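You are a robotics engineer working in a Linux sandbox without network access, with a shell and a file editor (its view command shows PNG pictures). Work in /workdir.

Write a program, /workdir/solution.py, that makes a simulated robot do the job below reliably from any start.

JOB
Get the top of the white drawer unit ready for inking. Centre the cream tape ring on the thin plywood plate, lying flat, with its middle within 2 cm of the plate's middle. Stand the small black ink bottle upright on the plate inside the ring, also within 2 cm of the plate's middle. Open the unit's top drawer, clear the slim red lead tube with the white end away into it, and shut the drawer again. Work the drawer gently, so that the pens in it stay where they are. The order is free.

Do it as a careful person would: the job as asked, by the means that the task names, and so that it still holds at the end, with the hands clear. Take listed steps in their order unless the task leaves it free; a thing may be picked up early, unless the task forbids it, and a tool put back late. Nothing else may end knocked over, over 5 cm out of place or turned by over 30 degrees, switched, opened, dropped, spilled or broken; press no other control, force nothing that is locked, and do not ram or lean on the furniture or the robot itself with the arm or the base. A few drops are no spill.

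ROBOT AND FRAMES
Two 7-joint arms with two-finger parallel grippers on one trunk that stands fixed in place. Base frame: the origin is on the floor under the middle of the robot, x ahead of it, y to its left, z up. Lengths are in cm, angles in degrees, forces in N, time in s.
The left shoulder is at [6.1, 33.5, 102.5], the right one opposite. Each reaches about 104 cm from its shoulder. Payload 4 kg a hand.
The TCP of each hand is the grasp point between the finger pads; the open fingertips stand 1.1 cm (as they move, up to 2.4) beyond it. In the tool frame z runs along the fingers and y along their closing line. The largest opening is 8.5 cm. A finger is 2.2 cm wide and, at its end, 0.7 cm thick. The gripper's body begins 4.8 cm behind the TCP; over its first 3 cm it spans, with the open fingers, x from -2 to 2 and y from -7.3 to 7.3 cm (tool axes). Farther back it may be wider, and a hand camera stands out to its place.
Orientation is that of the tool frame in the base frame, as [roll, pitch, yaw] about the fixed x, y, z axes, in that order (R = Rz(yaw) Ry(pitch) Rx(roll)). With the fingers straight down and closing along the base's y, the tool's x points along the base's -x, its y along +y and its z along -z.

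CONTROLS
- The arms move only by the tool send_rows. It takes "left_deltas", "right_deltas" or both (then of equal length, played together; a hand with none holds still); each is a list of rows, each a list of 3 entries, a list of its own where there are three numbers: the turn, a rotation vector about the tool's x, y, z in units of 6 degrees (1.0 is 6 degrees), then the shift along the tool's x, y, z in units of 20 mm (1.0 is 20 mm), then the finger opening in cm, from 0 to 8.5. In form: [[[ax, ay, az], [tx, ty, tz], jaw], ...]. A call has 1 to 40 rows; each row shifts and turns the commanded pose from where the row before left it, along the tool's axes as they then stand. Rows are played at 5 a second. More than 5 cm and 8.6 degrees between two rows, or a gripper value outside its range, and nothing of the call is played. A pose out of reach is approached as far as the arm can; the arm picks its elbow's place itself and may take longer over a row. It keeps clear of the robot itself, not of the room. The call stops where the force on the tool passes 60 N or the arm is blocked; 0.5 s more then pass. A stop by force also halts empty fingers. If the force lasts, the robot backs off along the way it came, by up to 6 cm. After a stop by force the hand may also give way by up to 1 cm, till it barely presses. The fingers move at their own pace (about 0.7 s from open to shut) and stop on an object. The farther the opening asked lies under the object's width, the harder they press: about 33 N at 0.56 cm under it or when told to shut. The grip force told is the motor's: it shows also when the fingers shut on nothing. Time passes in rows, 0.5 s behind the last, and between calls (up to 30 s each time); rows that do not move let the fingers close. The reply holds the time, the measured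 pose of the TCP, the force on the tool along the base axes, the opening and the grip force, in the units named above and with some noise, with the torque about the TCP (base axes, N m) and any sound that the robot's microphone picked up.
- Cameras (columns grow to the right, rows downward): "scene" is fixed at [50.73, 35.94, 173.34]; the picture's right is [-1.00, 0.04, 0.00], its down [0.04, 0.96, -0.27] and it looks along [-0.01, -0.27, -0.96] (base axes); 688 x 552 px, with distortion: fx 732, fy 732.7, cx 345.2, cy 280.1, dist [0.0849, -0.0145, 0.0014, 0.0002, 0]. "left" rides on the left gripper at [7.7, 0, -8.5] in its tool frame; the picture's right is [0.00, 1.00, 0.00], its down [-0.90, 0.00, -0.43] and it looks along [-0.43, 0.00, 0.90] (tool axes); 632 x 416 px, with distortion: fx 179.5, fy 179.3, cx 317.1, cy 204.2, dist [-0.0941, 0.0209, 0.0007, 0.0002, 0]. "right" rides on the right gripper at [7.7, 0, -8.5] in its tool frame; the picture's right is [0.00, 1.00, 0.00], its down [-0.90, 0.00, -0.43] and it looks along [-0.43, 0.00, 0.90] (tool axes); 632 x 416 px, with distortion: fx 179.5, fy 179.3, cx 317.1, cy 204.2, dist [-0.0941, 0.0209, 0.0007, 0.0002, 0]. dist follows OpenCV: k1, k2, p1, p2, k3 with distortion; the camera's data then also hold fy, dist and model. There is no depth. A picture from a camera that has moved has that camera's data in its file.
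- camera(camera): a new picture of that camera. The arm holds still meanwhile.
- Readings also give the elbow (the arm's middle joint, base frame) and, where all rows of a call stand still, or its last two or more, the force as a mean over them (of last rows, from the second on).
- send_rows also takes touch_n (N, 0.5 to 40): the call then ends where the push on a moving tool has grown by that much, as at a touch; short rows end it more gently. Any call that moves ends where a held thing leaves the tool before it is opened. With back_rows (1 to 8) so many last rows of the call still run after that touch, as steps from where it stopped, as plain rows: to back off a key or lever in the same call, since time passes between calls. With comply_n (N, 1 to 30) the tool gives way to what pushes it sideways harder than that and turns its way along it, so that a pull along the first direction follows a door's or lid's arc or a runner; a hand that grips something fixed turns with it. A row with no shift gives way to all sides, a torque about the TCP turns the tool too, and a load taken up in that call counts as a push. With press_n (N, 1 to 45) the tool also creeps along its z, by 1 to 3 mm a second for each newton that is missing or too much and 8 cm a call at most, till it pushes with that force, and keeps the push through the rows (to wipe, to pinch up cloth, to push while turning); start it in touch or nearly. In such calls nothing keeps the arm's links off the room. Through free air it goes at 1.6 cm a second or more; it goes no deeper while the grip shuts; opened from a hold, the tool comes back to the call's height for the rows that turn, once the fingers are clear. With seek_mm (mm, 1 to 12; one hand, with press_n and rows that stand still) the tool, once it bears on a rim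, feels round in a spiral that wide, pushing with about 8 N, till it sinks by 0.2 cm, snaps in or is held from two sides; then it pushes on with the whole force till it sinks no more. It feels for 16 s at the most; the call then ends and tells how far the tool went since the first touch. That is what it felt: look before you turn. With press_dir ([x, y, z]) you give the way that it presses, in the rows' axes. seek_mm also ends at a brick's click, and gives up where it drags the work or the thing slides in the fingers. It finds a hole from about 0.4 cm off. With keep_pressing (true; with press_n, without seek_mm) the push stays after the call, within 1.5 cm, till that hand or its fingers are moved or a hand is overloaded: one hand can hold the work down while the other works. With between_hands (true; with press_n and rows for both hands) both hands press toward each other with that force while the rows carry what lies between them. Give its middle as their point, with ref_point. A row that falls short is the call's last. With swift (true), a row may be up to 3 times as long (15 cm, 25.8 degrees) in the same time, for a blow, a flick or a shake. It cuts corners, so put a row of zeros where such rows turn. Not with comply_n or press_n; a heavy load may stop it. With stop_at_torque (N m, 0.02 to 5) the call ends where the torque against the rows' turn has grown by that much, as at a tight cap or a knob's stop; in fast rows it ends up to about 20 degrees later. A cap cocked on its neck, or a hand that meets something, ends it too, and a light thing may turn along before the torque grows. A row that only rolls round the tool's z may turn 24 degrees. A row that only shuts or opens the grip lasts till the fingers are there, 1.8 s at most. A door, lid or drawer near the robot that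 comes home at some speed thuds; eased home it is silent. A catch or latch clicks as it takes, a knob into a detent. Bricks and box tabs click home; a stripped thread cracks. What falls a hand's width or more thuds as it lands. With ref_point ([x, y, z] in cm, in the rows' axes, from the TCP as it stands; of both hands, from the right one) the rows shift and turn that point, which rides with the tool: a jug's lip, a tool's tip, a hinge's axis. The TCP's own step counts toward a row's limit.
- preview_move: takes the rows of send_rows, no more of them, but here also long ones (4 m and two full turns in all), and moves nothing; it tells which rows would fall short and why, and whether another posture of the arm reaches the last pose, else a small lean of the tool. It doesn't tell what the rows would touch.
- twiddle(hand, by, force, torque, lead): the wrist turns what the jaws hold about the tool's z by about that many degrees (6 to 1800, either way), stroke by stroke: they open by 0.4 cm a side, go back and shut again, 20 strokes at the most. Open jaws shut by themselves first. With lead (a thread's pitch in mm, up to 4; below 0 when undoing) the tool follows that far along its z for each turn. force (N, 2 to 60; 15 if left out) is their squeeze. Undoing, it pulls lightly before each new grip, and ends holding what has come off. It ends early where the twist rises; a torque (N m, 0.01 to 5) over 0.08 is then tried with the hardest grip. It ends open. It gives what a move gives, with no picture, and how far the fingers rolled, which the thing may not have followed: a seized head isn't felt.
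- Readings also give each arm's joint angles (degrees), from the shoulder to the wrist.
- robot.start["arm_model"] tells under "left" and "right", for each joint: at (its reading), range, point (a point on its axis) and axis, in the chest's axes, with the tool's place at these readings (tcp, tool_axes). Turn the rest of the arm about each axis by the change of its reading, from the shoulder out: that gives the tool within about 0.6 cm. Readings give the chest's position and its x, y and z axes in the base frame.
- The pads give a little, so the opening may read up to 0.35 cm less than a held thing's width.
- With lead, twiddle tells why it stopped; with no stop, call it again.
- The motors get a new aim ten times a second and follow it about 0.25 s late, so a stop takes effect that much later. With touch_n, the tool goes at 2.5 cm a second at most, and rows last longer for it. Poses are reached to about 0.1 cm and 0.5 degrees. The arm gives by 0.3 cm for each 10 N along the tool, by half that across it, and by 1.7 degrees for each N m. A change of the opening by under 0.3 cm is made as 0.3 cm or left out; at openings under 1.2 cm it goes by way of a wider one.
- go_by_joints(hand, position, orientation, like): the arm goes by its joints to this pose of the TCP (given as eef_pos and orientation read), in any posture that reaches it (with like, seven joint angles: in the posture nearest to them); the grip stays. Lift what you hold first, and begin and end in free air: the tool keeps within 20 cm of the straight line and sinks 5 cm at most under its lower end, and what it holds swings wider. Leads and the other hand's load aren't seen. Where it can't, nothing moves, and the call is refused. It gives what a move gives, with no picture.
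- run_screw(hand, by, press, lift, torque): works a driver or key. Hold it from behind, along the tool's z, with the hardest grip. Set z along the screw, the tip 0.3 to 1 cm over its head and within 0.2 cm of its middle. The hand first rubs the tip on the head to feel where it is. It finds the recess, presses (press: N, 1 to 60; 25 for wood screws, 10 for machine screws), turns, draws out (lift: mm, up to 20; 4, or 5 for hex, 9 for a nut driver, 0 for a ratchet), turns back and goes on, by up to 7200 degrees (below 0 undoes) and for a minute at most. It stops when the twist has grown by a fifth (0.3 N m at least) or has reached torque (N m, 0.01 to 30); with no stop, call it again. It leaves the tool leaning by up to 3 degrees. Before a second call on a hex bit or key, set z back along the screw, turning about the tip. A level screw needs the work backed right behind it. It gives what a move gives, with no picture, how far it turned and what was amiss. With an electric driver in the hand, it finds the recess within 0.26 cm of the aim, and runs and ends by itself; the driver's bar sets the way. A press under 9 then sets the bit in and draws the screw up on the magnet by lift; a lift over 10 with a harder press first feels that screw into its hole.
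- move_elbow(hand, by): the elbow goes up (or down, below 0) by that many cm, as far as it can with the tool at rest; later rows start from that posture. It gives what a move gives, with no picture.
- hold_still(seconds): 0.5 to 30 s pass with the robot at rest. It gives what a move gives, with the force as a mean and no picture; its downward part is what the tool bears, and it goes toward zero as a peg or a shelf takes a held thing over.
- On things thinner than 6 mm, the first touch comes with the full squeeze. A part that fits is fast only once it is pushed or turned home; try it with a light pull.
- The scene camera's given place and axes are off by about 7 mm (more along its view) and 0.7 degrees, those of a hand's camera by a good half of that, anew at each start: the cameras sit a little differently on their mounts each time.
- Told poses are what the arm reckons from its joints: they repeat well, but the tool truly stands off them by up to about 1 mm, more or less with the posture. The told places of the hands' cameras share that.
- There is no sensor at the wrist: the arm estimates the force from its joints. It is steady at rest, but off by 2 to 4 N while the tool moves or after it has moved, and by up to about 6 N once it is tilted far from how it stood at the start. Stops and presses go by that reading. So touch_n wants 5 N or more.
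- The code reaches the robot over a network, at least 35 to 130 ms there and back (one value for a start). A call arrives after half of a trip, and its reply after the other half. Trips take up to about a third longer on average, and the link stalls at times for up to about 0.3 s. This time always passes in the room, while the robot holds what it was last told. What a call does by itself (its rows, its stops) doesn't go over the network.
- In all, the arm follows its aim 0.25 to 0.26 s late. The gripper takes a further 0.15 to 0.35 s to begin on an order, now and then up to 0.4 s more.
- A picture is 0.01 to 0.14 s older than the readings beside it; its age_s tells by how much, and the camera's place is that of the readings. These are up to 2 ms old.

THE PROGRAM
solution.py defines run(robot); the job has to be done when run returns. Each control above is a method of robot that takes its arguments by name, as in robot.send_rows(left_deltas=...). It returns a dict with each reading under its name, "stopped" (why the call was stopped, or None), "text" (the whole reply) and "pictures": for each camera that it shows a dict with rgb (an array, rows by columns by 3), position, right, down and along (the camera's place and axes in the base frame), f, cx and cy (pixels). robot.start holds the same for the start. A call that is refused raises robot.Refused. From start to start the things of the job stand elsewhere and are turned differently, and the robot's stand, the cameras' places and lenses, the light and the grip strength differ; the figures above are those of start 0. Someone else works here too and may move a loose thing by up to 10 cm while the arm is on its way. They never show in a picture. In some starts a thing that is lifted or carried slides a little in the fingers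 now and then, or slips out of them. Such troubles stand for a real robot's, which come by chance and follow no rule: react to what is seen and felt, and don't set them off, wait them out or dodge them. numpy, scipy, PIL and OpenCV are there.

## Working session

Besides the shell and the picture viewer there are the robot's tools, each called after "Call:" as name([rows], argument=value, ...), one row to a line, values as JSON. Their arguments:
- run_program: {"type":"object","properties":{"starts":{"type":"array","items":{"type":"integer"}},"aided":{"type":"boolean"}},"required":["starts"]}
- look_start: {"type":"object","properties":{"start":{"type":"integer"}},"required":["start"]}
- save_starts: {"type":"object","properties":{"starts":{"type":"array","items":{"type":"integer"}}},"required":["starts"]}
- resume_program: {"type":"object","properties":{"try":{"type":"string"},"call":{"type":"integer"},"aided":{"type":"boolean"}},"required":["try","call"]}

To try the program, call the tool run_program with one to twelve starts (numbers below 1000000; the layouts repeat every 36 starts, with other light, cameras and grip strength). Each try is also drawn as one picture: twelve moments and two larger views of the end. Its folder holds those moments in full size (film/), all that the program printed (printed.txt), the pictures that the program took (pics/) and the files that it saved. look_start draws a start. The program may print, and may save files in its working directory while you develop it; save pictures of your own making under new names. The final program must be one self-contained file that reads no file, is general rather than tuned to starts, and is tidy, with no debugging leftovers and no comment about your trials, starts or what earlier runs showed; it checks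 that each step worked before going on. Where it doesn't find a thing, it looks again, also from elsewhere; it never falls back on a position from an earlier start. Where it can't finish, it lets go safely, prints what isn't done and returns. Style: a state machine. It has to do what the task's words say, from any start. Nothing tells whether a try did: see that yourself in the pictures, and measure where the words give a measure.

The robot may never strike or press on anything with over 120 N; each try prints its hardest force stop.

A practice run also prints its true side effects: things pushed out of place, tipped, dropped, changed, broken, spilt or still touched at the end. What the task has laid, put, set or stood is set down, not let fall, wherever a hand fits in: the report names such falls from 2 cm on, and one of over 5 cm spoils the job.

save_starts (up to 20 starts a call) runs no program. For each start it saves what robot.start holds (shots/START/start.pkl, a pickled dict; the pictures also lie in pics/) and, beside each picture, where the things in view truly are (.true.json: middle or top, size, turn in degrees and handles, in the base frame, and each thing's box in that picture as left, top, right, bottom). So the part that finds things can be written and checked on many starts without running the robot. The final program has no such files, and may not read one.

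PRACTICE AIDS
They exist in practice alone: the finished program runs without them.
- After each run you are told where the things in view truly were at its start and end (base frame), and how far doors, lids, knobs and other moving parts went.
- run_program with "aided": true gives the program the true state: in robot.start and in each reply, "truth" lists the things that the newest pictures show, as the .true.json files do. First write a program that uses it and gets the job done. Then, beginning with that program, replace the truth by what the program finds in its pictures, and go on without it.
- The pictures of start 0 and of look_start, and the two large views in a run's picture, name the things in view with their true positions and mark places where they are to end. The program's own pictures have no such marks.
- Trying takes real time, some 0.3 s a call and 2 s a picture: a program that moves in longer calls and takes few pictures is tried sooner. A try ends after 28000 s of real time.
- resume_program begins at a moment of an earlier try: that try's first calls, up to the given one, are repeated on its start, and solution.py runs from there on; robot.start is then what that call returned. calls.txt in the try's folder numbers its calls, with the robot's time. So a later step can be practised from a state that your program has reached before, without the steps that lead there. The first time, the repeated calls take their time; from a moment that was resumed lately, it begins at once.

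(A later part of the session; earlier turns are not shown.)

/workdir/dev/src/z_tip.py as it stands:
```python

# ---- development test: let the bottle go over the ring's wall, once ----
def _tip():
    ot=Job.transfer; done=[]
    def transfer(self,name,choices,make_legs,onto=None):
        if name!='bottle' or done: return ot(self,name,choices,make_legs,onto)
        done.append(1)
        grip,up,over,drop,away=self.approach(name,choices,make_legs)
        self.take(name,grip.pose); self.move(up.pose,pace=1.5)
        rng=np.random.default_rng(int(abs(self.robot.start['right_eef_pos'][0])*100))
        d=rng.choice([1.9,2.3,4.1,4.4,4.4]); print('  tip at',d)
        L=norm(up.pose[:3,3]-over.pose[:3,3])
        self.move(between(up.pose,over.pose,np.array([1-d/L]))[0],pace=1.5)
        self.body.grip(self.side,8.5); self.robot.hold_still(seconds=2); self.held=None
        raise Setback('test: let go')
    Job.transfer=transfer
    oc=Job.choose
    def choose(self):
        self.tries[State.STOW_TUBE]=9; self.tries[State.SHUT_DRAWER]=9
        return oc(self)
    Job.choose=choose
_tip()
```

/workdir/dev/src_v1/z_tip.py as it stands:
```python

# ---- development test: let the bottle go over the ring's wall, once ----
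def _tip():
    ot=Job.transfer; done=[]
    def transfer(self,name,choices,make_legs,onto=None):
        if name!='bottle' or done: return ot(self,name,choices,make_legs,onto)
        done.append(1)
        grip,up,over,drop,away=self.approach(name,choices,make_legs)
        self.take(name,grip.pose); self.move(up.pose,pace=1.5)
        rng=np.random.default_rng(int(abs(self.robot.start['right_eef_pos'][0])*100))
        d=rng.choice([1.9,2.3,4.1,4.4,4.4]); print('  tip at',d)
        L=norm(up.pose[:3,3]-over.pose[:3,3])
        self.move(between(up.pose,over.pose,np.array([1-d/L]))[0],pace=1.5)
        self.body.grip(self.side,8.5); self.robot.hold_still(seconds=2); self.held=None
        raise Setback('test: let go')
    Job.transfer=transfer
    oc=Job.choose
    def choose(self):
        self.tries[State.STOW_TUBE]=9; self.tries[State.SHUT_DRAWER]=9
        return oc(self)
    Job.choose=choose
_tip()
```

```bash
cd /workdir/dev; ls -la . src src_v1; cat build.sh; cat src/a_head.py
```

```text
.:
total 6368
drwxr-xr-x 4 agent agent    4096 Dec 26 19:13 .
drwxr-xr-x 7 agent agent    4096 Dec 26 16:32 ..
-rwxr-xr-x 1 agent agent     325 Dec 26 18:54 build.sh
-rw-r--r-- 1 agent agent    1607 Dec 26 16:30 common.py
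-rw-r--r-- 1 agent agent     964 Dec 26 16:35 hand.py
-rw-r--r-- 1 agent agent     886 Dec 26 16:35 hand2.py
-rw-r--r-- 1 agent agent    1094 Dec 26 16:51 hand3.py
-rw-r--r-- 1 agent agent    1557 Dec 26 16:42 iktest.py
-rw-r--r-- 1 agent agent    3701 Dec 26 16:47 kin0.py
-rw-r--r-- 1 agent agent 1564163 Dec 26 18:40 m.png
-rw-r--r-- 1 agent agent  509860 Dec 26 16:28 m_left0.jpg
-rw-r--r-- 1 agent agent  517052 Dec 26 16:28 m_left1.jpg
-rw-r--r-- 1 agent agent  507148 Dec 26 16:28 m_left2.jpg
-rw-r--r-- 1 agent agent  495971 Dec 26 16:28 m_right0.jpg
-rw-r--r-- 1 agent agent  487528 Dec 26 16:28 m_right1.jpg
-rw-r--r-- 1 agent agent  473230 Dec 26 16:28 m_right2.jpg
-rw-r--r-- 1 agent agent  626173 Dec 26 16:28 m_scene0.jpg
-rw-r--r-- 1 agent agent  593251 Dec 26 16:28 m_scene1.jpg
-rw-r--r-- 1 agent agent  609254 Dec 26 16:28 m_scene2.jpg
-rw-r--r-- 1 agent agent    1570 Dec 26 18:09 mkviews.py
-rw-r--r-- 1 agent agent    5492 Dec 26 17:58 mock.py
-rw-r--r-- 1 agent agent     715 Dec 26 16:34 mont.py
-rw-r--r-- 1 agent agent    2232 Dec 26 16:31 probe_base.py
-rw-r--r-- 1 agent agent    2080 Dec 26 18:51 replay.py
-rw-r--r-- 1 agent agent    1611 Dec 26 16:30 room.py
drwxr-xr-x 2 agent agent    4096 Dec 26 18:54 src
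drwxr-xr-x 2 agent agent    4096 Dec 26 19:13 src_v1
-rw-r--r-- 1 agent agent     208 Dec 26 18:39 t.py
-rw-r--r-- 1 agent agent    1303 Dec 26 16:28 tab.py
-rw-r--r-- 1 agent agent    1906 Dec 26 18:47 tb.py
-rw-r--r-- 1 agent agent    2933 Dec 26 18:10 td.py
-rw-r--r-- 1 agent agent    1323 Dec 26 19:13 tf.py
-rw-r--r-- 1 agent agent    2016 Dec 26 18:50 th.py
-rw-r--r-- 1 agent agent     532 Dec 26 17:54 tm.py
-rw-r--r-- 1 agent agent    1801 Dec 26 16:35 tri1.py
-rw-r--r-- 1 agent agent    1426 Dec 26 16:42 tri2.py
-rw-r--r-- 1 agent agent     656 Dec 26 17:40 tu.py
-rw-r--r-- 1 agent agent    2095 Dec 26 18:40 vt.py

src:
total 104
drwxr-xr-x 2 agent agent  4096 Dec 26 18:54 .
drwxr-xr-x 4 agent agent  4096 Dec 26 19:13 ..
-rw-r--r-- 1 agent agent  6595 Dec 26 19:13 a_head.py
-rw-r--r-- 1 agent agent 18538 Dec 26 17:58 b_arm.py
-rw-r--r-- 1 agent agent 28668 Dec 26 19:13 c_vision.py
-rw-r--r-- 1 agent agent 24413 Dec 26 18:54 d_job.py
-rw-r--r-- 1 agent agent  1377 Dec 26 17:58 z_aided.py
-rw-r--r-- 1 agent agent  2836 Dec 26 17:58 z_dump.py
-rw-r--r-- 1 agent agent   997 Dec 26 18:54 z_tip.py
-rw-r--r-- 1 agent agent  1494 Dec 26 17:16 z_trace.py

src_v1:
total 104
drwxr-xr-x 2 agent agent  4096 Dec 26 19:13 .
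drwxr-xr-x 4 agent agent  4096 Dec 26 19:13 ..
-rw-r--r-- 1 agent agent  6577 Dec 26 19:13 a_head.py
-rw-r--r-- 1 agent agent 18538 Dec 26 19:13 b_arm.py
-rw-r--r-- 1 agent agent 26628 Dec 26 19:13 c_vision.py
-rw-r--r-- 1 agent agent 24413 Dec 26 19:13 d_job.py
-rw-r--r-- 1 agent agent  1377 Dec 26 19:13 z_aided.py
-rw-r--r-- 1 agent agent  2836 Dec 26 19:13 z_dump.py
-rw-r--r-- 1 agent agent   997 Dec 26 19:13 z_tip.py
-rw-r--r-- 1 agent agent  1494 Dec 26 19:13 z_trace.py
#!/bin/bash
cd /workdir/dev/src
case $1 in
tip) cat a_head.py b_arm.py c_vision.py d_job.py z_trace.py z_dump.py z_tip.py > /workdir/solution.py;;
trace) cat a_head.py b_arm.py c_vision.py d_job.py z_trace.py z_dump.py > /workdir/solution.py;;
final) cat a_head.py b_arm.py c_vision.py d_job.py > /workdir/solution.py;;
esac
"""Get the top of the white drawer unit ready for inking.

A state machine (class Job) centres the tape ring on the plate, stands the ink bottle in
the ring and puts the red lead tube away in the top drawer. It finds the unit and the
things in its pictures, plans every stroke for whichever arm does it best, looks again
just before it grips and checks each step before the next.

Lengths are in cm and angles in degrees; joint angles are in radians. Places are in the
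unit's frame: the origin is on the floor under the middle of the top's front edge, x runs
to the back, y to the left and z up.
"""
import itertools
from collections import Counter, namedtuple
from enum import Enum, auto

import cv2
import numpy as np
from scipy.optimize import least_squares
from scipy.spatial.transform import Rotation

# ---------------------------------------------------------------------------- dimensions

TOP_Z, TOP_DEPTH, TOP_HALF_WIDTH = 70.0, 58.1, 18.0
BAR_X, BAR_Z, BAR_WIDTH, BAR_HALF_LENGTH = -2.7, 61.7, 0.9, 7.6     # handle of the shut drawer
FRONT_THICKNESS, FRONT_TOP_Z, FRONT_HALF_WIDTH = 1.8, 68.3, 16.0
FLOOR_Z, FLOOR_HALF_WIDTH, WALL_TOP_Z = 58.8, 14.2, 66.5            # inside the drawer
PLATE_LENGTH, PLATE_WIDTH, PLATE_HEIGHT = 16.0, 11.0, 0.4
RING_RADIUS, RING_BORE, RING_HEIGHT = 3.8, 2.6, 1.9
BOTTLE_RADIUS, BOTTLE_HEIGHT, CAP_RADIUS, LABEL_TOP = 1.6, 7.0, 1.02, 3.6
BOTTLE_PROFILE = [(1.55, 4.4), (CAP_RADIUS, 5.4), (CAP_RADIUS, 6.85)]       # radius, height
TUBE_RED, TUBE_WIDTH, TUBE_HEIGHT = 11.4, 1.6, 0.9
TUBE_LENGTH = TUBE_RED + 2 * 1.6        # with room for the white end on either side
FULL_GAP, PAD_HALF_WIDTH = 8.5, 1.1

DRAWER_TRAVEL = 22.0        # room for the tube and the hand that holds it
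HOVER, NEAR = 9.0, 4.5      # the hand looks from these distances behind its grip
SIDES = ("left", "right")


class Setback(Exception):
    """A step did not work; the state machine recovers and looks again."""


# ------------------------------------------------------------------------------ geometry

def pose(position=(0, 0, 0), **turns):
    """A 4 x 4 pose at the position, turned about its own axes in the order given."""
    T = np.eye(4)
    T[:3, 3] = position
    for axis, angle in turns.items():
        T[:3, :3] = T[:3, :3] @ Rotation.from_euler(axis, angle, degrees=True).as_matrix()
    return T


def tool_pose(position, heading, tilt):
    """Fingers tilted from straight down toward the heading, the camera on the far side."""
    return pose(position, z=heading, y=-tilt, x=180)


def raised(T, height):
    return pose((0, 0, height)) @ T


def backed(T, distance):
    return T @ pose((0, 0, -distance))


def apply(T, points):
    """Points (m x 3) carried by one pose or by each of a stack of poses."""
    return np.asarray(points) @ np.swapaxes(T[..., :3, :3], -1, -2) + T[..., None, :3, 3]


def offset(a, b):
    """The shift and the rotation vector (in a's axes) from pose a to pose b."""
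    return b[:3, 3] - a[:3, 3], Rotation.from_matrix(a[:3, :3].T @ b[:3, :3]).as_rotvec(degrees=True)


def between(a, b, shares):
    """Poses on the straight way from a to b."""
    shift, turn = offset(a, b)
    poses = np.tile(a, (len(shares), 1, 1))
    poses[:, :3, 3] += np.outer(shares, shift)
    poses[:, :3, :3] = a[:3, :3] @ Rotation.from_rotvec(np.outer(shares, turn), degrees=True).as_matrix()
    return poses


def norm(v):
    return np.linalg.norm(v, axis=-1)


def direction(heading):
    return np.stack([np.cos(np.radians(heading)), np.sin(np.radians(heading))], axis=-1)


def bearing(v):
    return np.degrees(np.arctan2(v[1], v[0]))


def grid(*axes):
    """All combinations of the axes' values, one in each row."""
    return np.stack(np.meshgrid(*axes, indexing="ij"), axis=-1).reshape(-1, len(axes))


def solid(xy, yaw, half_sizes, heights, rounding=0.0):
    """An upright prism: a rectangle, grown by the rounding, between two heights."""
    return [*xy[:2], *direction(yaw), *half_sizes, rounding, *heights]


def box(xs, ys, heights, rounding=0.0, frame=np.eye(4)):
    middle = apply(frame, [[np.mean(xs), np.mean(ys), 0]])[0]
    return solid(middle, bearing(frame[:, 0]), (np.ptp(xs) / 2, np.ptp(ys) / 2), heights, rounding)


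def clearance(centres, radii, solids):
    """The least gap between the solids and the spheres (last axis of centres: x, y, z)."""
    x, y, cos, sin, half_x, half_y, rounding, low, high = np.array(solids).T
    dx, dy, z = centres[..., :1] - x, centres[..., 1:2] - y, centres[..., 2:]
    u, v = np.abs(dx * cos + dy * sin) - half_x, np.abs(dy * cos - dx * sin) - half_y
    flat = np.hypot(np.maximum(u, 0), np.maximum(v, 0)) + np.minimum(np.maximum(u, v), 0) - rounding
    upright = np.maximum(low - z, z - high)
    gaps = np.hypot(np.maximum(flat, 0), np.maximum(upright, 0)) + np.minimum(np.maximum(flat, upright), 0)
    return (gaps.min(axis=-1) - radii).min(axis=-1)


def furniture(base):
    """The unit, the furniture beside it and the robot's stand; base is the robot's frame."""
    return [
        box((0, TOP_DEPTH), (-TOP_HALF_WIDTH, TOP_HALF_WIDTH), (0, TOP_Z)),
        box((-3.5, 0), (-16.5, 16.5), (0, 57.3)),                   # lower drawers, if ajar
        box((-7, 0), (-8.5, 8.5), (0, 52)),                         # their handles
        box((5.1, 65), (25.5, 70), (0, 135), rounding=1.7),         # wire rack with its posts
        box((5, 65), (45, 70), (0, 170)),                           # boxes on the rack
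        box((-25, 65), (72, 150), (0, 84)),                         # desk beyond the rack
        box((-21, 70), (-150, -27), (0, 72)),                       # drawing board
        box((-10, 70), (-150, -26), (0, 81)),                       # things on the board
        box((-1, 60), (-30, -19.3), (0, 81)),                       # drafting arm
        box((-16, 16), (-51, 51), (0, 75), frame=base),             # the robot's table
        box((-5, -5), (0, 0), (0, 200), rounding=5, frame=base),    # its mast
        box((-100, -30), (-150, 150), (0, 200), frame=base),        # unseen space behind it
        box((-200, 200), (-200, 200), (166, 200)),                  # and overhead
    ]


def drawer_solids(travel):
    """The top drawer, pulled out that far."""
    xs = (-travel, 0.0)
    return [
        box((-travel, FRONT_THICKNESS - travel), (-FRONT_HALF_WIDTH, FRONT_HALF_WIDTH), (57, FRONT_TOP_Z)),
        box(xs, (-FRONT_HALF_WIDTH, FRONT_HALF_WIDTH), (57, FLOOR_Z)),
        box(xs, (FLOOR_HALF_WIDTH, FRONT_HALF_WIDTH), (57, WALL_TOP_Z)),
        box(xs, (-FRONT_HALF_WIDTH, -FLOOR_HALF_WIDTH), (57, WALL_TOP_Z)),
    ]
```

```bash
cd /workdir/dev; cat src/c_vision.py
```

```text
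# -------------------------------------------------------------------------------- pictures

class View:
    """One picture, its camera's pose and the parts of it that the robot itself hides."""

    def __init__(self, camera, picture, body):
        self.camera = camera
        self.rgb = picture["rgb"].astype(np.float32)
        self.size = np.array(self.rgb.shape[1::-1])
        self.focal, self.middle = np.array([picture["f"], picture["fy"]]), np.array([picture["cx"], picture["cy"]])
        self.dist = np.array(picture["dist"], float)
        self.told = pose(picture["position"])
        self.told[:3, :3] = np.transpose([picture["right"], picture["down"], picture["along"]])
        self.pose = body.base @ self.told
        self.open_hand = camera in SIDES and body.gap(camera) > FULL_GAP - 0.1
        self.on_tool = np.linalg.inv(body.tcp(camera)) @ self.pose if camera in SIDES else None
        logs = np.log(self.rgb + 8)
        logs[self.hidden_pixels(body)] = np.nan
        self.logs, self.white, self.top_colour = logs, logs.min(axis=2), np.zeros(3)

    @property
    def eye(self):
        return self.pose[:3, 3]

    def rays(self, pixels):
        """Unit rays in the camera's axes."""
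        flat = cv2.undistortPointsIter(((pixels - self.middle) / self.focal)[:, None], np.eye(3), self.dist,
                                       None, None, (cv2.TERM_CRITERIA_COUNT, 30, 0))[:, 0]
        rays = np.c_[flat, np.ones(len(flat))]
        return rays / norm(rays)[:, None]

    def pixels(self, points):
        """Where the points show; those far outside the field get a place off the picture."""
        x, y, z = np.moveaxis(((points - self.eye) @ self.pose[:3, :3]).astype(np.float32), -1, 0)
        in_field = np.hypot(x, y) < z * 1.2 * norm(self.size / self.focal) / 2
        x, y = (np.where(in_field, value / np.maximum(z, 0.1), 0) for value in (x, y))
        (k1, k2, p1, p2, k3), r2 = self.dist.tolist(), x * x + y * y
        gain = 1 + r2 * (k1 + r2 * (k2 + r2 * k3))
        bent = np.stack([x * gain + 2 * p1 * x * y + p2 * (r2 + 2 * x * x),
                         y * gain + 2 * p2 * x * y + p1 * (r2 + 2 * y * y)], axis=-1)
        return np.where(in_field[..., None], bent * self.focal + self.middle, -99)

    def colours(self, points):
        return sample(self.logs, self.pixels(points)) - self.top_colour

    def balance(self):
        """Take the lit part of the top as white; gives whether enough of it is in view."""
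        colours = sample(self.logs, self.pixels(grid(np.arange(1, TOP_DEPTH), np.arange(-17, 18), [TOP_Z])))
        colours = colours[np.isfinite(colours[:, 0])]
        if len(colours) < 60 or self.eye[2] < TOP_Z + 7:
            return False
        self.top_colour = np.median(colours[colours[:, 2] >= np.median(colours[:, 2])], axis=0)
        return True

    def hidden_pixels(self, body):
        columns, rows = np.arange(2.0, self.size[0], 4), np.arange(2.0, self.size[1], 4)
        rays = self.rays(grid(rows, columns)[:, ::-1]) @ self.pose[:3, :3].T
        centres, radii = (np.concatenate(parts) for parts in zip(*map(body.spheres, SIDES)))
        radii = radii + (1.0 if self.camera == "scene" else 0.3)
        lines = centres - self.eye
        outside = norm(lines) > radii + 1.5
        lines, radii = lines[outside], radii[outside]
        hidden = (rays @ lines.T > np.sqrt(norm(lines) ** 2 - radii ** 2)).any(axis=1)
        hidden = hidden.reshape(len(rows), len(columns)).astype(np.uint8)
        hidden = cv2.dilate(hidden, np.ones((3, 3), np.uint8))
        return cv2.resize(hidden, tuple(self.size.tolist()), interpolation=cv2.INTER_NEAREST) > 0


def sample(layer, pixels):
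    """The layer's values at the pixels; NaN where nothing is known."""
    count = pixels[..., 0].size
    places = np.resize(pixels.astype(np.float32), (count // 4096 + 1, 4096, 2))
    values = cv2.remap(layer, places, None, cv2.INTER_LINEAR, borderValue=(np.nan,) * 4)
    return values.reshape(-1, *layer.shape[2:])[:count].reshape(pixels.shape[:-1] + layer.shape[2:])


# ------------------------------------------------------------------------ finding the unit

CORNERS = np.array([[0, TOP_HALF_WIDTH, TOP_Z], [0, -TOP_HALF_WIDTH, TOP_Z],
                    [TOP_DEPTH, -TOP_HALF_WIDTH, TOP_Z], [TOP_DEPTH, TOP_HALF_WIDTH, TOP_Z]])
EDGES = np.roll(CORNERS, -1, axis=0) - CORNERS      # front, right, back, left


def search_top(views):
    """The best match for a white rectangle of the top's size whose front faces the robot.

    The views are still in the robot's frame. Gives the score and the unit's pose.
    """
    xs, ys = np.arange(15.0, 170), np.arange(-110.0, 110)
    depth, width = int(TOP_DEPTH), int(2 * TOP_HALF_WIDTH)
    best = 0.0, np.eye(4)
    for yaw in range(-120, 121, 3):
        points, score = apply(pose(z=yaw), grid(xs, ys, [TOP_Z])), 0
        for view in views:
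            white = sample(view.white, view.pixels(points)).reshape(len(xs), len(ys))
            lit = np.nan_to_num(np.clip((white - np.nanpercentile(view.white[::8, ::8], 92) + 0.8) / 0.4, -1, 1))
            steps = [np.nan_to_num(np.clip(np.gradient(white, axis=axis) * 3, -1, 1)) for axis in (0, 1)]
            ends, flanks, face = (cv2.boxFilter(values, -1, size, anchor=(0, 0), normalize=False) for values, size in (
                (steps[0], (width, 1)), (steps[1], (1, depth)), (lit, (width, depth))))
            score = score + (2 * ends[:-depth, :-width] - ends[depth:, :-width] + flanks[:-depth, :-width]
                             - flanks[:-depth, width:] + face[:-depth, :-width] / 40)
        row, column = np.unravel_index(score.argmax(), score.shape)
        if score.max() > best[0]:
            best = score.max(), pose(z=yaw) @ pose((xs[row], ys[column] + TOP_HALF_WIDTH, 0))
    return best


def edge_points(view, reach):
    """Where the top's outline shows within reach pixels of its place: edge numbers and rays."""
    edge, share = grid(range(4), np.linspace(0.03, 0.97, 28)).T
    edge = edge.astype(int)
    points = CORNERS[edge] + share[:, None] * EDGES[edge]
    along = EDGES[edge] / norm(EDGES[edge])[:, None]
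    pixels = view.pixels(points)
    outward = (view.pixels(points + 0.2 * along) - pixels) @ [[0, 1], [-1, 0]]
    outward /= np.maximum(norm(outward), 1e-6)[:, None]
    offsets = np.arange(-reach - 2, reach + 3.1, 0.5)
    profiles = sample(view.white, pixels[:, None] + offsets[:, None] * outward[:, None])
    drops = 1 - np.exp(profiles[:, 4:] - profiles[:, :-4])
    first = np.argmax(drops > 0.13, axis=1)
    # Seen from straight above, the front edge merges with the drawer below it.
    slope = view.eye[0] / (view.eye[2] - TOP_Z)
    usable = ((edge > 0) | (abs(slope - 0.1) > 0.35)) & (first > 0) & (first < len(offsets) - 12)
    found = []
    for i in np.flatnonzero(usable):
        span = slice(first[i] + 1, first[i] + 11)
        fall = np.maximum(-np.diff(np.exp(profiles[i, span])), 0) ** 2
        if np.isfinite(profiles[i, :span.stop]).all():
            found.append([edge[i], *pixels[i] + outward[i] * np.average(offsets[span][1:] - 0.25, weights=fall + 1e-9)])
    found = np.array(found).reshape(-1, 3)
    return found[:, 0].astype(int), view.rays(found[:, 1:]) if len(found) else found


def finger_middles(view, mount):
    """Points (camera's axes) that show halfway between the lower edges of the open pads."""
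    spots, steps = grid([-PAD_HALF_WIDTH], [0], np.linspace(-1.8, 0.4, 6)), np.arange(-0.8, 0.81, 0.05)
    from_tool = np.linalg.inv(view.on_tool @ mount)
    across = np.multiply.outer(np.outer((-1, 1), FULL_GAP / 2 + steps), [0, 1, 0])
    bright = sample(view.rgb.mean(axis=2), view.pixels(apply(view.pose @ from_tool, spots[:, None, None] + across)))
    fall = np.maximum(-np.diff(bright), 0) ** 2 + 1e-9
    left, right = (fall @ steps[1:] / fall.sum(axis=2)).T
    sharp = (bright[..., :3].min(axis=2) > 1.8 * bright[..., -3:].max(axis=2)).all(axis=1)
    return apply(from_tool, spots + np.outer(right - left, [0, 0.5, 0]))[sharp]


class Calibration:
    """Fits the unit's pose and each camera's mounting error to the top's outline and the fingers."""

    CAMERAS = ("scene",) + SIDES
    MOUNT = np.array([0.35, 0.35, 0.6, 0.3, 0.3, 0.3])      # usual error: shift, then turn
    SPREAD = np.r_[5, 5, 5, 1.8 * MOUNT, MOUNT, MOUNT]

    def __init__(self, unit):
        self.rough = unit
        self.values = np.zeros(len(self.SPREAD))
        self.outlines, self.fingers = [], []

    def base(self, values):
        """The robot's frame in the unit's frame."""
        return np.linalg.inv(self.rough @ pose((*values[:2], 0), z=values[2]))

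    def mount(self, values, camera):
        shift, turn = values[3:].reshape(3, 2, 3)[self.CAMERAS.index(camera)]
        T = pose(shift)
        T[:3, :3] = cv2.Rodrigues(np.radians(turn))[0]
        return T

    def count(self, camera):
        return sum(outline[0] == camera for outline in self.outlines)

    def place(self, view):
        view.pose = self.base(self.values) @ view.told @ self.mount(self.values, view.camera)

    def misfits(self, values):
        """How far each point lies off its place, in about pixels."""
        base, mounts = self.base(values), {camera: self.mount(values, camera) for camera in self.CAMERAS}
        parts = [apply(on_tool @ mounts[camera], points)[:, 1].repeat(6) * 17
                 for camera, on_tool, points in self.fingers]
        for camera, told, edge, rays in self.outlines:
            T = base @ told @ mounts[camera]
            normals = np.cross(CORNERS - T[:3, 3], EDGES)
            normals = normals / norm(normals)[:, None] @ T[:3, :3]
            parts.append((rays * normals[edge]).sum(axis=1) * (500 if camera == "scene" else 180))
        return np.concatenate(parts)

    def learn(self, views):
        """Add the views' outlines, sought ever more narrowly; gives how many points fit."""
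        outlines, fingers = self.outlines, self.fingers
        for reach, slack in ((16, 2.0), (8, 1.0), (4, 0.5)):
            for view in views:
                self.place(view)
            new = [(view.camera, view.told, *edge_points(view, reach)) for view in views]
            self.outlines = outlines + new
            self.fingers = fingers + [(view.camera, view.on_tool, finger_middles(view, self.mount(self.values, view.camera)))
                                      for view in views if view.open_hand]

            def costs(values):
                misfits = self.misfits(values)
                return np.r_[np.sign(misfits) * np.sqrt(np.log1p((misfits / slack) ** 2)), values / self.SPREAD]

            self.values = least_squares(costs, self.values, xtol=1e-3, ftol=1e-4).x
        for view in views:
            self.place(view)
        count = sum(len(edge) for _, _, edge, _ in new)
        return np.sum(np.abs(self.misfits(self.values)[::-1][:count]) < 1)


# ---------------------------------------------------------------------- finding the things

class Thing(namedtuple("Thing", "x y yaw base lean doubt")):
    """A thing's middle, its turn, the height it rests on, its lean, and how far its place may be off."""

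    @property
    def xy(self):
        return np.array(self[:2])

    @property
    def pose(self):
        return np.array(self[:5])


def placed(local, poses):
    """Points or directions (m x 3) turned by the yaw of each pose (x, y, yaw, base, lean)."""
    cos, sin = direction(poses[:, 2]).T[..., None]
    x, y, z = local.T
    return np.stack([cos * x - sin * y, sin * x + cos * y, z + 0 * cos], axis=-1)


def origins(poses):
    return poses[:, None, [0, 1, 3]]


def circle(count):
    return np.c_[direction(np.arange(count) * 360 / count), np.zeros(count)]


def slab_outline(length, width, height, counts):
    """Makes the outline of a flat box: points and outward normals for each pose."""
    sides = [grid(np.linspace(-0.9, 0.9, counts[0]), (-1, 1), [0]), grid((-1, 1), np.linspace(-0.7, 0.7, counts[1]), [0])]
    local = np.vstack(sides) * [length / 2, width / 2, 0]
    outward = np.vstack([sides[0] * [0, 1, 0], sides[1] * [1, 0, 0]])

    def outline(eye, poses):
        points, normals = origins(poses) + placed(local, poses), placed(outward, poses)
        points[..., 2] += height * (((eye - points) * normals).sum(axis=-1) < 0)
        return points, normals
    return outline


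def handle_outline(eye, poses):
    """Both flanks of the handle's bar and of its two posts."""
    bar = grid([BAR_X], np.linspace(-6.5, 6.5, 8), [0])
    posts = grid(BAR_X + np.array([0.8, 1.3, 1.8, 2.3]), (-BAR_HALF_LENGTH, BAR_HALF_LENGTH), [0])
    points = origins(poses) + np.vstack([bar, posts])
    across = np.cross(points - eye, np.repeat([[0, 1, 0], [1, 0, 0]], 8, axis=0))
    across = np.hstack([across, -across]) / np.tile(norm(across), 2)[..., None]
    return np.hstack([points, points]) + BAR_WIDTH / 2 * across, across


def ring_outline(eye, poses):
    """Both rims of the ring's upper face."""
    local = np.vstack([RING_RADIUS * circle(28), RING_BORE * circle(24)]) + [0, 0, RING_HEIGHT]
    return origins(poses) + local, np.vstack([circle(28), -circle(24)])[None]


def bottle_frames(poses):
    """The bottle's frame for each pose: at its foot, with z along it; it leans toward the yaw."""
    T = np.tile(np.eye(4), (len(poses), 1, 1))
    T[:, :3, :3] = Rotation.from_euler("ZY", poses[:, [2, 4]], degrees=True).as_matrix()
    cos, sin = direction(np.abs(poses[:, 4])).T
    T[:, :2, 3] = poses[:, :2] - BOTTLE_HEIGHT / 2 * T[:, :2, 2]
    T[:, 2, 3] = poses[:, 3] + np.maximum(BOTTLE_RADIUS * sin, CAP_RADIUS * sin - BOTTLE_HEIGHT * cos)
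    return T


def bottle_outline(foot):
    """Makes the outline of the bottle from the height foot up: its rims' hull and its flanks."""
    profile = [(BOTTLE_PROFILE[0][0], foot), *BOTTLE_PROFILE]
    rims = np.vstack([radius * circle(24) + [0, 0, height] for radius, height in profile])
    # Off the label: height, radius, and the least slant of the sight at which it stands free.
    heights = np.array([foot + 0.3, 3.8, 4.0, 4.2, 4.4, 5.8, 6.2, 6.6])
    radii = np.interp(heights, *np.transpose(profile)[::-1])
    slants = np.array([0.25, 0.25, 0.25, 0.25, 0.25, 0.8, 0.68, 0.6])
    sides, heights, radii, slants = (np.hstack(pair)[:, None] for pair in (
        (-np.ones(8), np.ones(8)), (heights,) * 2, (radii,) * 2, (slants,) * 2))

    def outline(eye, poses):
        frames = bottle_frames(poses)
        lines = apply(frames, rims) - eye
        ahead, axis = lines.mean(axis=1, keepdims=True), frames[:, None, :3, 2]
        ahead /= norm(ahead)[..., None]
        across = np.cross(ahead, axis) + 1e-9
        slant = norm(across)[..., None]
        across /= slant
        fan = circle(16)[:, :1] * across + circle(16)[:, 1:2] * np.cross(ahead, across)
        extents = fan @ np.swapaxes(lines / (lines @ np.swapaxes(ahead, 1, 2)), 1, 2)
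        hull = eye + np.take_along_axis(lines, extents.argmax(axis=2)[..., None], axis=1)
        flanks = frames[:, None, :3, 3] + heights * axis + sides * radii * across
        free = slant > slants
        return np.hstack([hull, np.where(free, flanks, hull)]), np.hstack([fan, np.where(free, sides * across, fan)])
    return outline


def ramp(values, low, high):
    return np.clip((values - low) / (high - low), 0, 1)


# Colours are logarithms of red, green and blue, less those of the white top.
def redness(colours):
    return colours[..., 0] - colours[..., 1]


def yellowness(colours):
    return colours[..., 1] - colours[..., 2]


def warmth(colours):
    return colours[..., 0] - colours[..., 2]


def darkness(colours):
    return -colours.max(axis=-1)


def is_tan(colours):
    return ramp(yellowness(colours), 0.04, 0.1) * ramp(redness(colours), 0.45, 0.3)


def is_pale(colours):
    return ramp(darkness(colours), 1.5, 1.1) * ramp(redness(colours), 0.45, 0.3) * ramp(yellowness(colours), -0.12, -0.04)


def is_red(colours):
    return ramp(redness(colours) - np.abs(yellowness(colours)), 0.03, 0.13)


def is_black(colours):
    return ramp(darkness(colours), 0.45, 0.9) * ramp(warmth(colours), 0.5, 0.3)


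def is_brass(colours):
    return ramp(warmth(colours), 0.1, 0.3) * ramp(darkness(colours), 0.3, 0.6)


def tan_step(inner, outer):
    return yellowness(inner - outer) / 0.15


def cream_step(inner, outer):
    return np.maximum((inner - outer)[..., 2] / 0.2, yellowness(inner - outer) / 0.12)


def red_step(inner, outer):
    return redness(inner - outer) / 0.3


def dark_step(inner, outer):
    return darkness(inner - outer) / 1.1


def brass_step(inner, outer):
    return np.maximum((outer - inner).mean(axis=-1), warmth(inner - outer)) / 0.4


# What a thing looks like: the outlines that it may show, its colour, the step that this colour
# makes across them and the score that it needs; a circle (radius, height) on which the colour
# is sure to show, and the grid of places and turns to seek it on.
Model = namedtuple("Model", "outlines colour step least core stride yaws", defaults=[(0, 0), 0, [0]])
MODELS = {
    "plate": Model([slab_outline(PLATE_LENGTH, PLATE_WIDTH, PLATE_HEIGHT, (14, 8))], is_tan, tan_step,
                   0.5, (4.5, PLATE_HEIGHT), 1.0, range(-90, 90, 9)),
    "ring": Model([ring_outline], is_pale, cream_step, 0.55, (3.2, RING_HEIGHT), 0.5),
    "tube": Model([slab_outline(TUBE_RED, TUBE_WIDTH, TUBE_HEIGHT, (12, 3))], is_red, red_step,
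                  0.45, (0.6, TUBE_HEIGHT), 0.5, range(-90, 90, 6)),
    "bottle": Model([bottle_outline(0.1), bottle_outline(LABEL_TOP)], is_black, dark_step, 0.45, (1.2, 4.4), 0.4),
    "handle": Model([handle_outline], is_brass, brass_step, 0.3),
}
TOP = (0, TOP_DEPTH), (-TOP_HALF_WIDTH, TOP_HALF_WIDTH)
ANYWHERE = (-np.inf, np.inf), (-np.inf, np.inf)
TRAVELS = np.arange(-0.5, DRAWER_TRAVEL + 8, 0.05)
LOYALTY = 0.1       # by this much a new place has to beat the known one
SURE = 0.75         # with this score it counts even where the known place is out of sight


def match(view, model, poses, spacing, bounds):
    """How well the outline shows at each pose (0 to 1), and which share of it is in view.

    Only the part counts that is seen against the surface, which has the bounds in x and y.
    """
    (low, high), steps = np.transpose(bounds), np.nan
    for outline in model.outlines:
        points, normals = outline(view.eye, poses)
        inner, outer = (view.colours(points + side * spacing * normals) for side in (-1, 1))
        lines = points + spacing * normals - view.eye
        behind = view.eye[:2] + lines[..., :2] * (origins(poses)[..., 2:] - view.eye[2]) / lines[..., 2:]
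        outer[((behind < low) | (behind > high)).any(axis=-1)] = np.nan
        steps = np.fmax(steps, np.tanh(1.5 * model.step(inner, outer)) * model.colour(inner))
    share = np.isfinite(steps).mean(axis=1)
    return np.nan_to_num(steps).mean(axis=1) / np.maximum(share, 0.7), share


Sighting = namedtuple("Sighting", "score share pose distance")


def rate(view, model, spot, bounds):
    """The sighting of the model at one pose."""
    distance = norm(origins(spot[None])[0, 0] - view.eye)
    score, share = match(view, model, spot[None], np.clip(1.5 * distance / view.focal[0], 0.2, 0.45), bounds)
    return Sighting(score[0], share[0], spot, distance)


def joint_scores(views, model, poses, spacing, bounds):
    """The poses' mean scores in the views, with the outline probed no finer than a pixel allows."""
    def scores(view, part):
        pixel = norm(origins(part)[0, 0] - view.eye) / view.focal[0]
        return match(view, model, part, max(spacing, 0.8 * pixel), bounds)[0]

    return np.concatenate([np.mean([scores(view, part) for view in views], axis=0)
                           for part in np.array_split(poses, len(poses) // 2000 + 1)])


def climb(views, model, spot, strides, bounds, settle=np.asarray):
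    """The best pose near the spot, by ever shorter strides; settle puts poses on the ground."""
    steps = grid(*[np.unique([-stride, 0, stride]) for stride in strides])
    for scale in 0.6 * 0.75 ** np.arange(11):
        near = settle(spot + scale * steps)
        spot = near[joint_scores(views, model, near, scale * strides[0], bounds).argmax()]
    return spot


def locate(view, model, bounds, ground, known=None):
    """The best sighting of the model, upright, within the bounds.

    ground(xy) gives the heights that things rest on; known is the pose where it was before.
    """
    def resting(poses):
        return np.c_[poses[:, :3], ground(poses[:, :2]), np.zeros(len(poses))]

    def refined(spot):
        strides = model.stride, model.stride, 0.8 * np.ptp(model.yaws[:2]), 0, 0
        return rate(view, model, climb([view], model, spot, strides, bounds, resting), bounds)

    sightings = [Sighting(0.0, 0.0, np.zeros(5), np.inf)]
    if known is not None:
        again = refined(known)
        sightings.append(again._replace(score=again.score + LOYALTY))
    spots = grid(*(np.arange(low + 0.5, high, model.stride) for low, high in bounds))
    probes = np.c_[spots, ground(spots) + model.core[1]][:, None] + model.core[0] * circle(8)
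    spots = spots[(model.colour(view.colours(probes)) > 0.5).sum(axis=1) >= 2]
    if len(spots):
        poses = resting(np.c_[np.repeat(spots, len(model.yaws), axis=0), np.tile(model.yaws, len(spots))])
        scores = joint_scores([view], model, poses, 0.8 * model.stride, bounds)
        for _ in range(5):
            best = poses[scores.argmax()]
            scores = np.where(norm(poses[:, :2] - best[:2]) < 0.9, -1, scores)
            sightings.append(refined(best))
    return max(sightings, key=lambda sighting: sighting.score)


def fit_bottle(views, known=None):
    """The bottle's score and pose, however it leans. It takes views from different sides."""
    model, seeds = MODELS["bottle"], [known]
    if known is None:
        # The black shoulder, 5 cm from the foot, is where all lines of sight meet black.
        points = grid(np.arange(1, TOP_DEPTH, 0.5), np.arange(-17, 17.1, 0.5), TOP_Z + np.arange(1.5, 7.6))
        ball = 0.8 * np.vstack([np.eye(3), -np.eye(3)])
        black = sum(np.nan_to_num(is_black(view.colours(points[:, None] + ball))).mean(axis=1) for view in views)
        shoulder = points[black > black.max() - 0.1]
        poses = grid(*[(-0.6, 0, 0.6)] * 2, range(0, 360, 20), TOP_Z + np.array([0.2, 2.1]), range(0, 111, 22))
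        poses[:, :2] += np.median(shoulder, axis=0)[:2] - 1.5 * bottle_frames(poses)[:, :2, 2]
        scores = joint_scores(views, model, poses, 0.5, TOP)
        by_lean = [np.flatnonzero(poses[:, 4] == lean) for lean in np.unique(poses[:, 4])]
        seeds = poses[sorted((group[scores[group].argmax()] for group in by_lean), key=lambda i: -scores[i])[:3]]
    fits = np.array([climb(views, model, seed, (0.6, 0.6, 15, 0.6, 15), TOP) for seed in seeds])
    scores = joint_scores(views, model, fits, 0.2, TOP)
    return scores.max(), fits[scores.argmax()]


class Scene:
    """What is known of the drawer and the things; each picture brings it up to date."""

    NAMES = ("plate", "ring", "bottle", "tube")

    def __init__(self):
        self.things = {}        # those on the top
        self.travel = None      # how far the drawer stands out
        self.votes = 0 * TRAVELS    # what speaks for each travel, from all pictures so far
        self.lane = None        # the free part of the drawer's floor, from right to left
        self.stowed = False     # the tube was seen in the drawer

    def thing(self, name):
        if name not in self.things:
            raise Setback(f"the {name} is not seen where it was")
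        return self.things[name]

    def ground(self, xy):
        if "plate" not in self.things:
            return np.full(len(xy), TOP_Z)
        plate = self.things["plate"]
        local = (xy - plate.xy) @ direction([plate.yaw, plate.yaw + 90]).T
        return TOP_Z + PLATE_HEIGHT * (np.abs(local) < (PLATE_LENGTH / 2, PLATE_WIDTH / 2)).all(axis=1)

    def update(self, view):
        """Take in a picture; gives the names of what it shows."""
        seen = {name for name in self.NAMES if view.eye[2] > TOP_Z + 8 and self.track(view, name)}
        if self.track_handle(view):
            seen.add("handle")
        if "tube" in self.things:
            self.stowed = False
        elif self.tube_in_drawer(view):
            self.stowed = True
            seen.add("tube")
        return seen

    def sight(self, view, name):
        """The best sighting of a thing on the top, and whether it shows a lying bottle."""
        old = self.things.get(name)
        ground = (lambda xy: np.full(len(xy), TOP_Z)) if name == "plate" else self.ground
        sighting = locate(view, MODELS[name], TOP, ground, old.pose if old and not old.lying else None)
        if name == "bottle" and (not old or old.lying or self.is_gone(view, name)):
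            # At a slant, an upright bottle looks much like a lying one: the doubt goes to upright.
            lying = locate(view, MODELS["lying bottle"], TOP, ground, old.pose if old and old.lying else None)
            if lying.score > max(sighting.score + 0.25, MODELS["lying bottle"].least) and lying.share > 0.8:
                return lying, True
        return sighting, False

    def is_gone(self, view, name):
        """Whether the thing's known place is in view and empty."""
        old = self.things[name]
        there = rate(view, MODELS["lying bottle" if old.lying else name], old.pose, TOP)
        return there.share > 0.75 and there.score < 0.15 and there.distance < 60

    def track(self, view, name):
        """Seek a thing on the top, and keep the better of the old and the new measurement."""
        old = self.things.get(name)
        sighting, lying = self.sight(view, name)
        if sighting.score < MODELS[name].least:
            if old and self.is_gone(view, name):
                del self.things[name]
            return False
        x, y, yaw, base = sighting.pose
        if old and name == "tube":
            yaw = old.yaw + (yaw - old.yaw + 90) % 180 - 90
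        new = Thing(np.array([x, y]), yaw, base, 0.012 * sighting.distance / min(sighting.score, 0.9), lying)
        shift = norm(new.xy - old.xy) if old else np.inf
        if old and shift > 2 * max(new.doubt, old.doubt) and sighting.score < SURE and not self.is_gone(view, name):
            return False
        if shift > 1.5 * new.doubt or new.doubt < old.doubt or lying != old.lying:
            self.things[name] = new
        return True

    def track_handle(self, view):
        """Seek the top drawer's handle; a lower one may mimic it, but not alike from all sides."""
        if view.eye[0] > 2 - (self.travel or 0):
            return False
        spacings = np.maximum(0.2, 1.2 * norm(view.eye - grid(BAR_X - TRAVELS, [0], [BAR_Z])) / view.focal[0])
        scores = match(view, MODELS["handle"], grid(-TRAVELS, [0], [0], [BAR_Z], [0]), spacings[:, None, None], ANYWHERE)[0]
        self.votes = self.votes + scores * (TRAVELS < 3 - view.eye[0])
        best = self.votes.argmax()
        if scores[best] < MODELS["handle"].least:
            return False
        self.travel = max(TRAVELS[best], 0.0)
        return True

    def reckon(self, travel):
        """Take the drawer's travel from the hand that has moved it."""
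        self.travel = travel
        self.votes = np.maximum(1 - np.abs(TRAVELS - travel) / 1.5, 0)

    def tube_in_drawer(self, view):
        """Seek the tube where the floor was free; a red pencil elsewhere looks much like it."""
        if self.lane is None or self.travel < TUBE_RED or view.eye[0] > 0 or view.eye[2] < TOP_Z + 5:
            return False
        floor = (FRONT_THICKNESS - self.travel, 3.0), self.lane
        return locate(view, MODELS["tube"], floor, lambda xy: np.full(len(xy), FLOOR_Z)).score > MODELS["tube"].least

    def free_spots(self, view):
        """Places for the tube on the drawer's floor, lengthwise, each with a cost for clutter."""
        front = FRONT_THICKNESS - self.travel
        spots = grid(front + np.array([10, 8.5, 11.5]), (-6.5, -5, -2.5, 0, 2.5, 5, 6.5))
        floor = grid(np.arange(front + 1, 0, 0.25), np.arange(-12.5, 12.6, 0.25), [FLOOR_Z + 0.4])
        colours = view.colours(floor)
        clutter = (np.ptp(colours, axis=1) > 0.45) | (darkness(colours) > 1.5)
        costs = np.exp(-np.abs(spots[:, 1:] - floor[:, 1]) / 2.5) @ clutter / 15 + np.abs(spots[:, 0] - front - 10) / 10
        self.lane = np.clip(spots[costs.argmin(), 1] + np.array([-7, 7]), -FLOOR_HALF_WIDTH, FLOOR_HALF_WIDTH)
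        return [(costs[i] - costs.min(), spots[i]) for i in np.argsort(costs)[:5] if costs[i] < costs.min() + 3]
```

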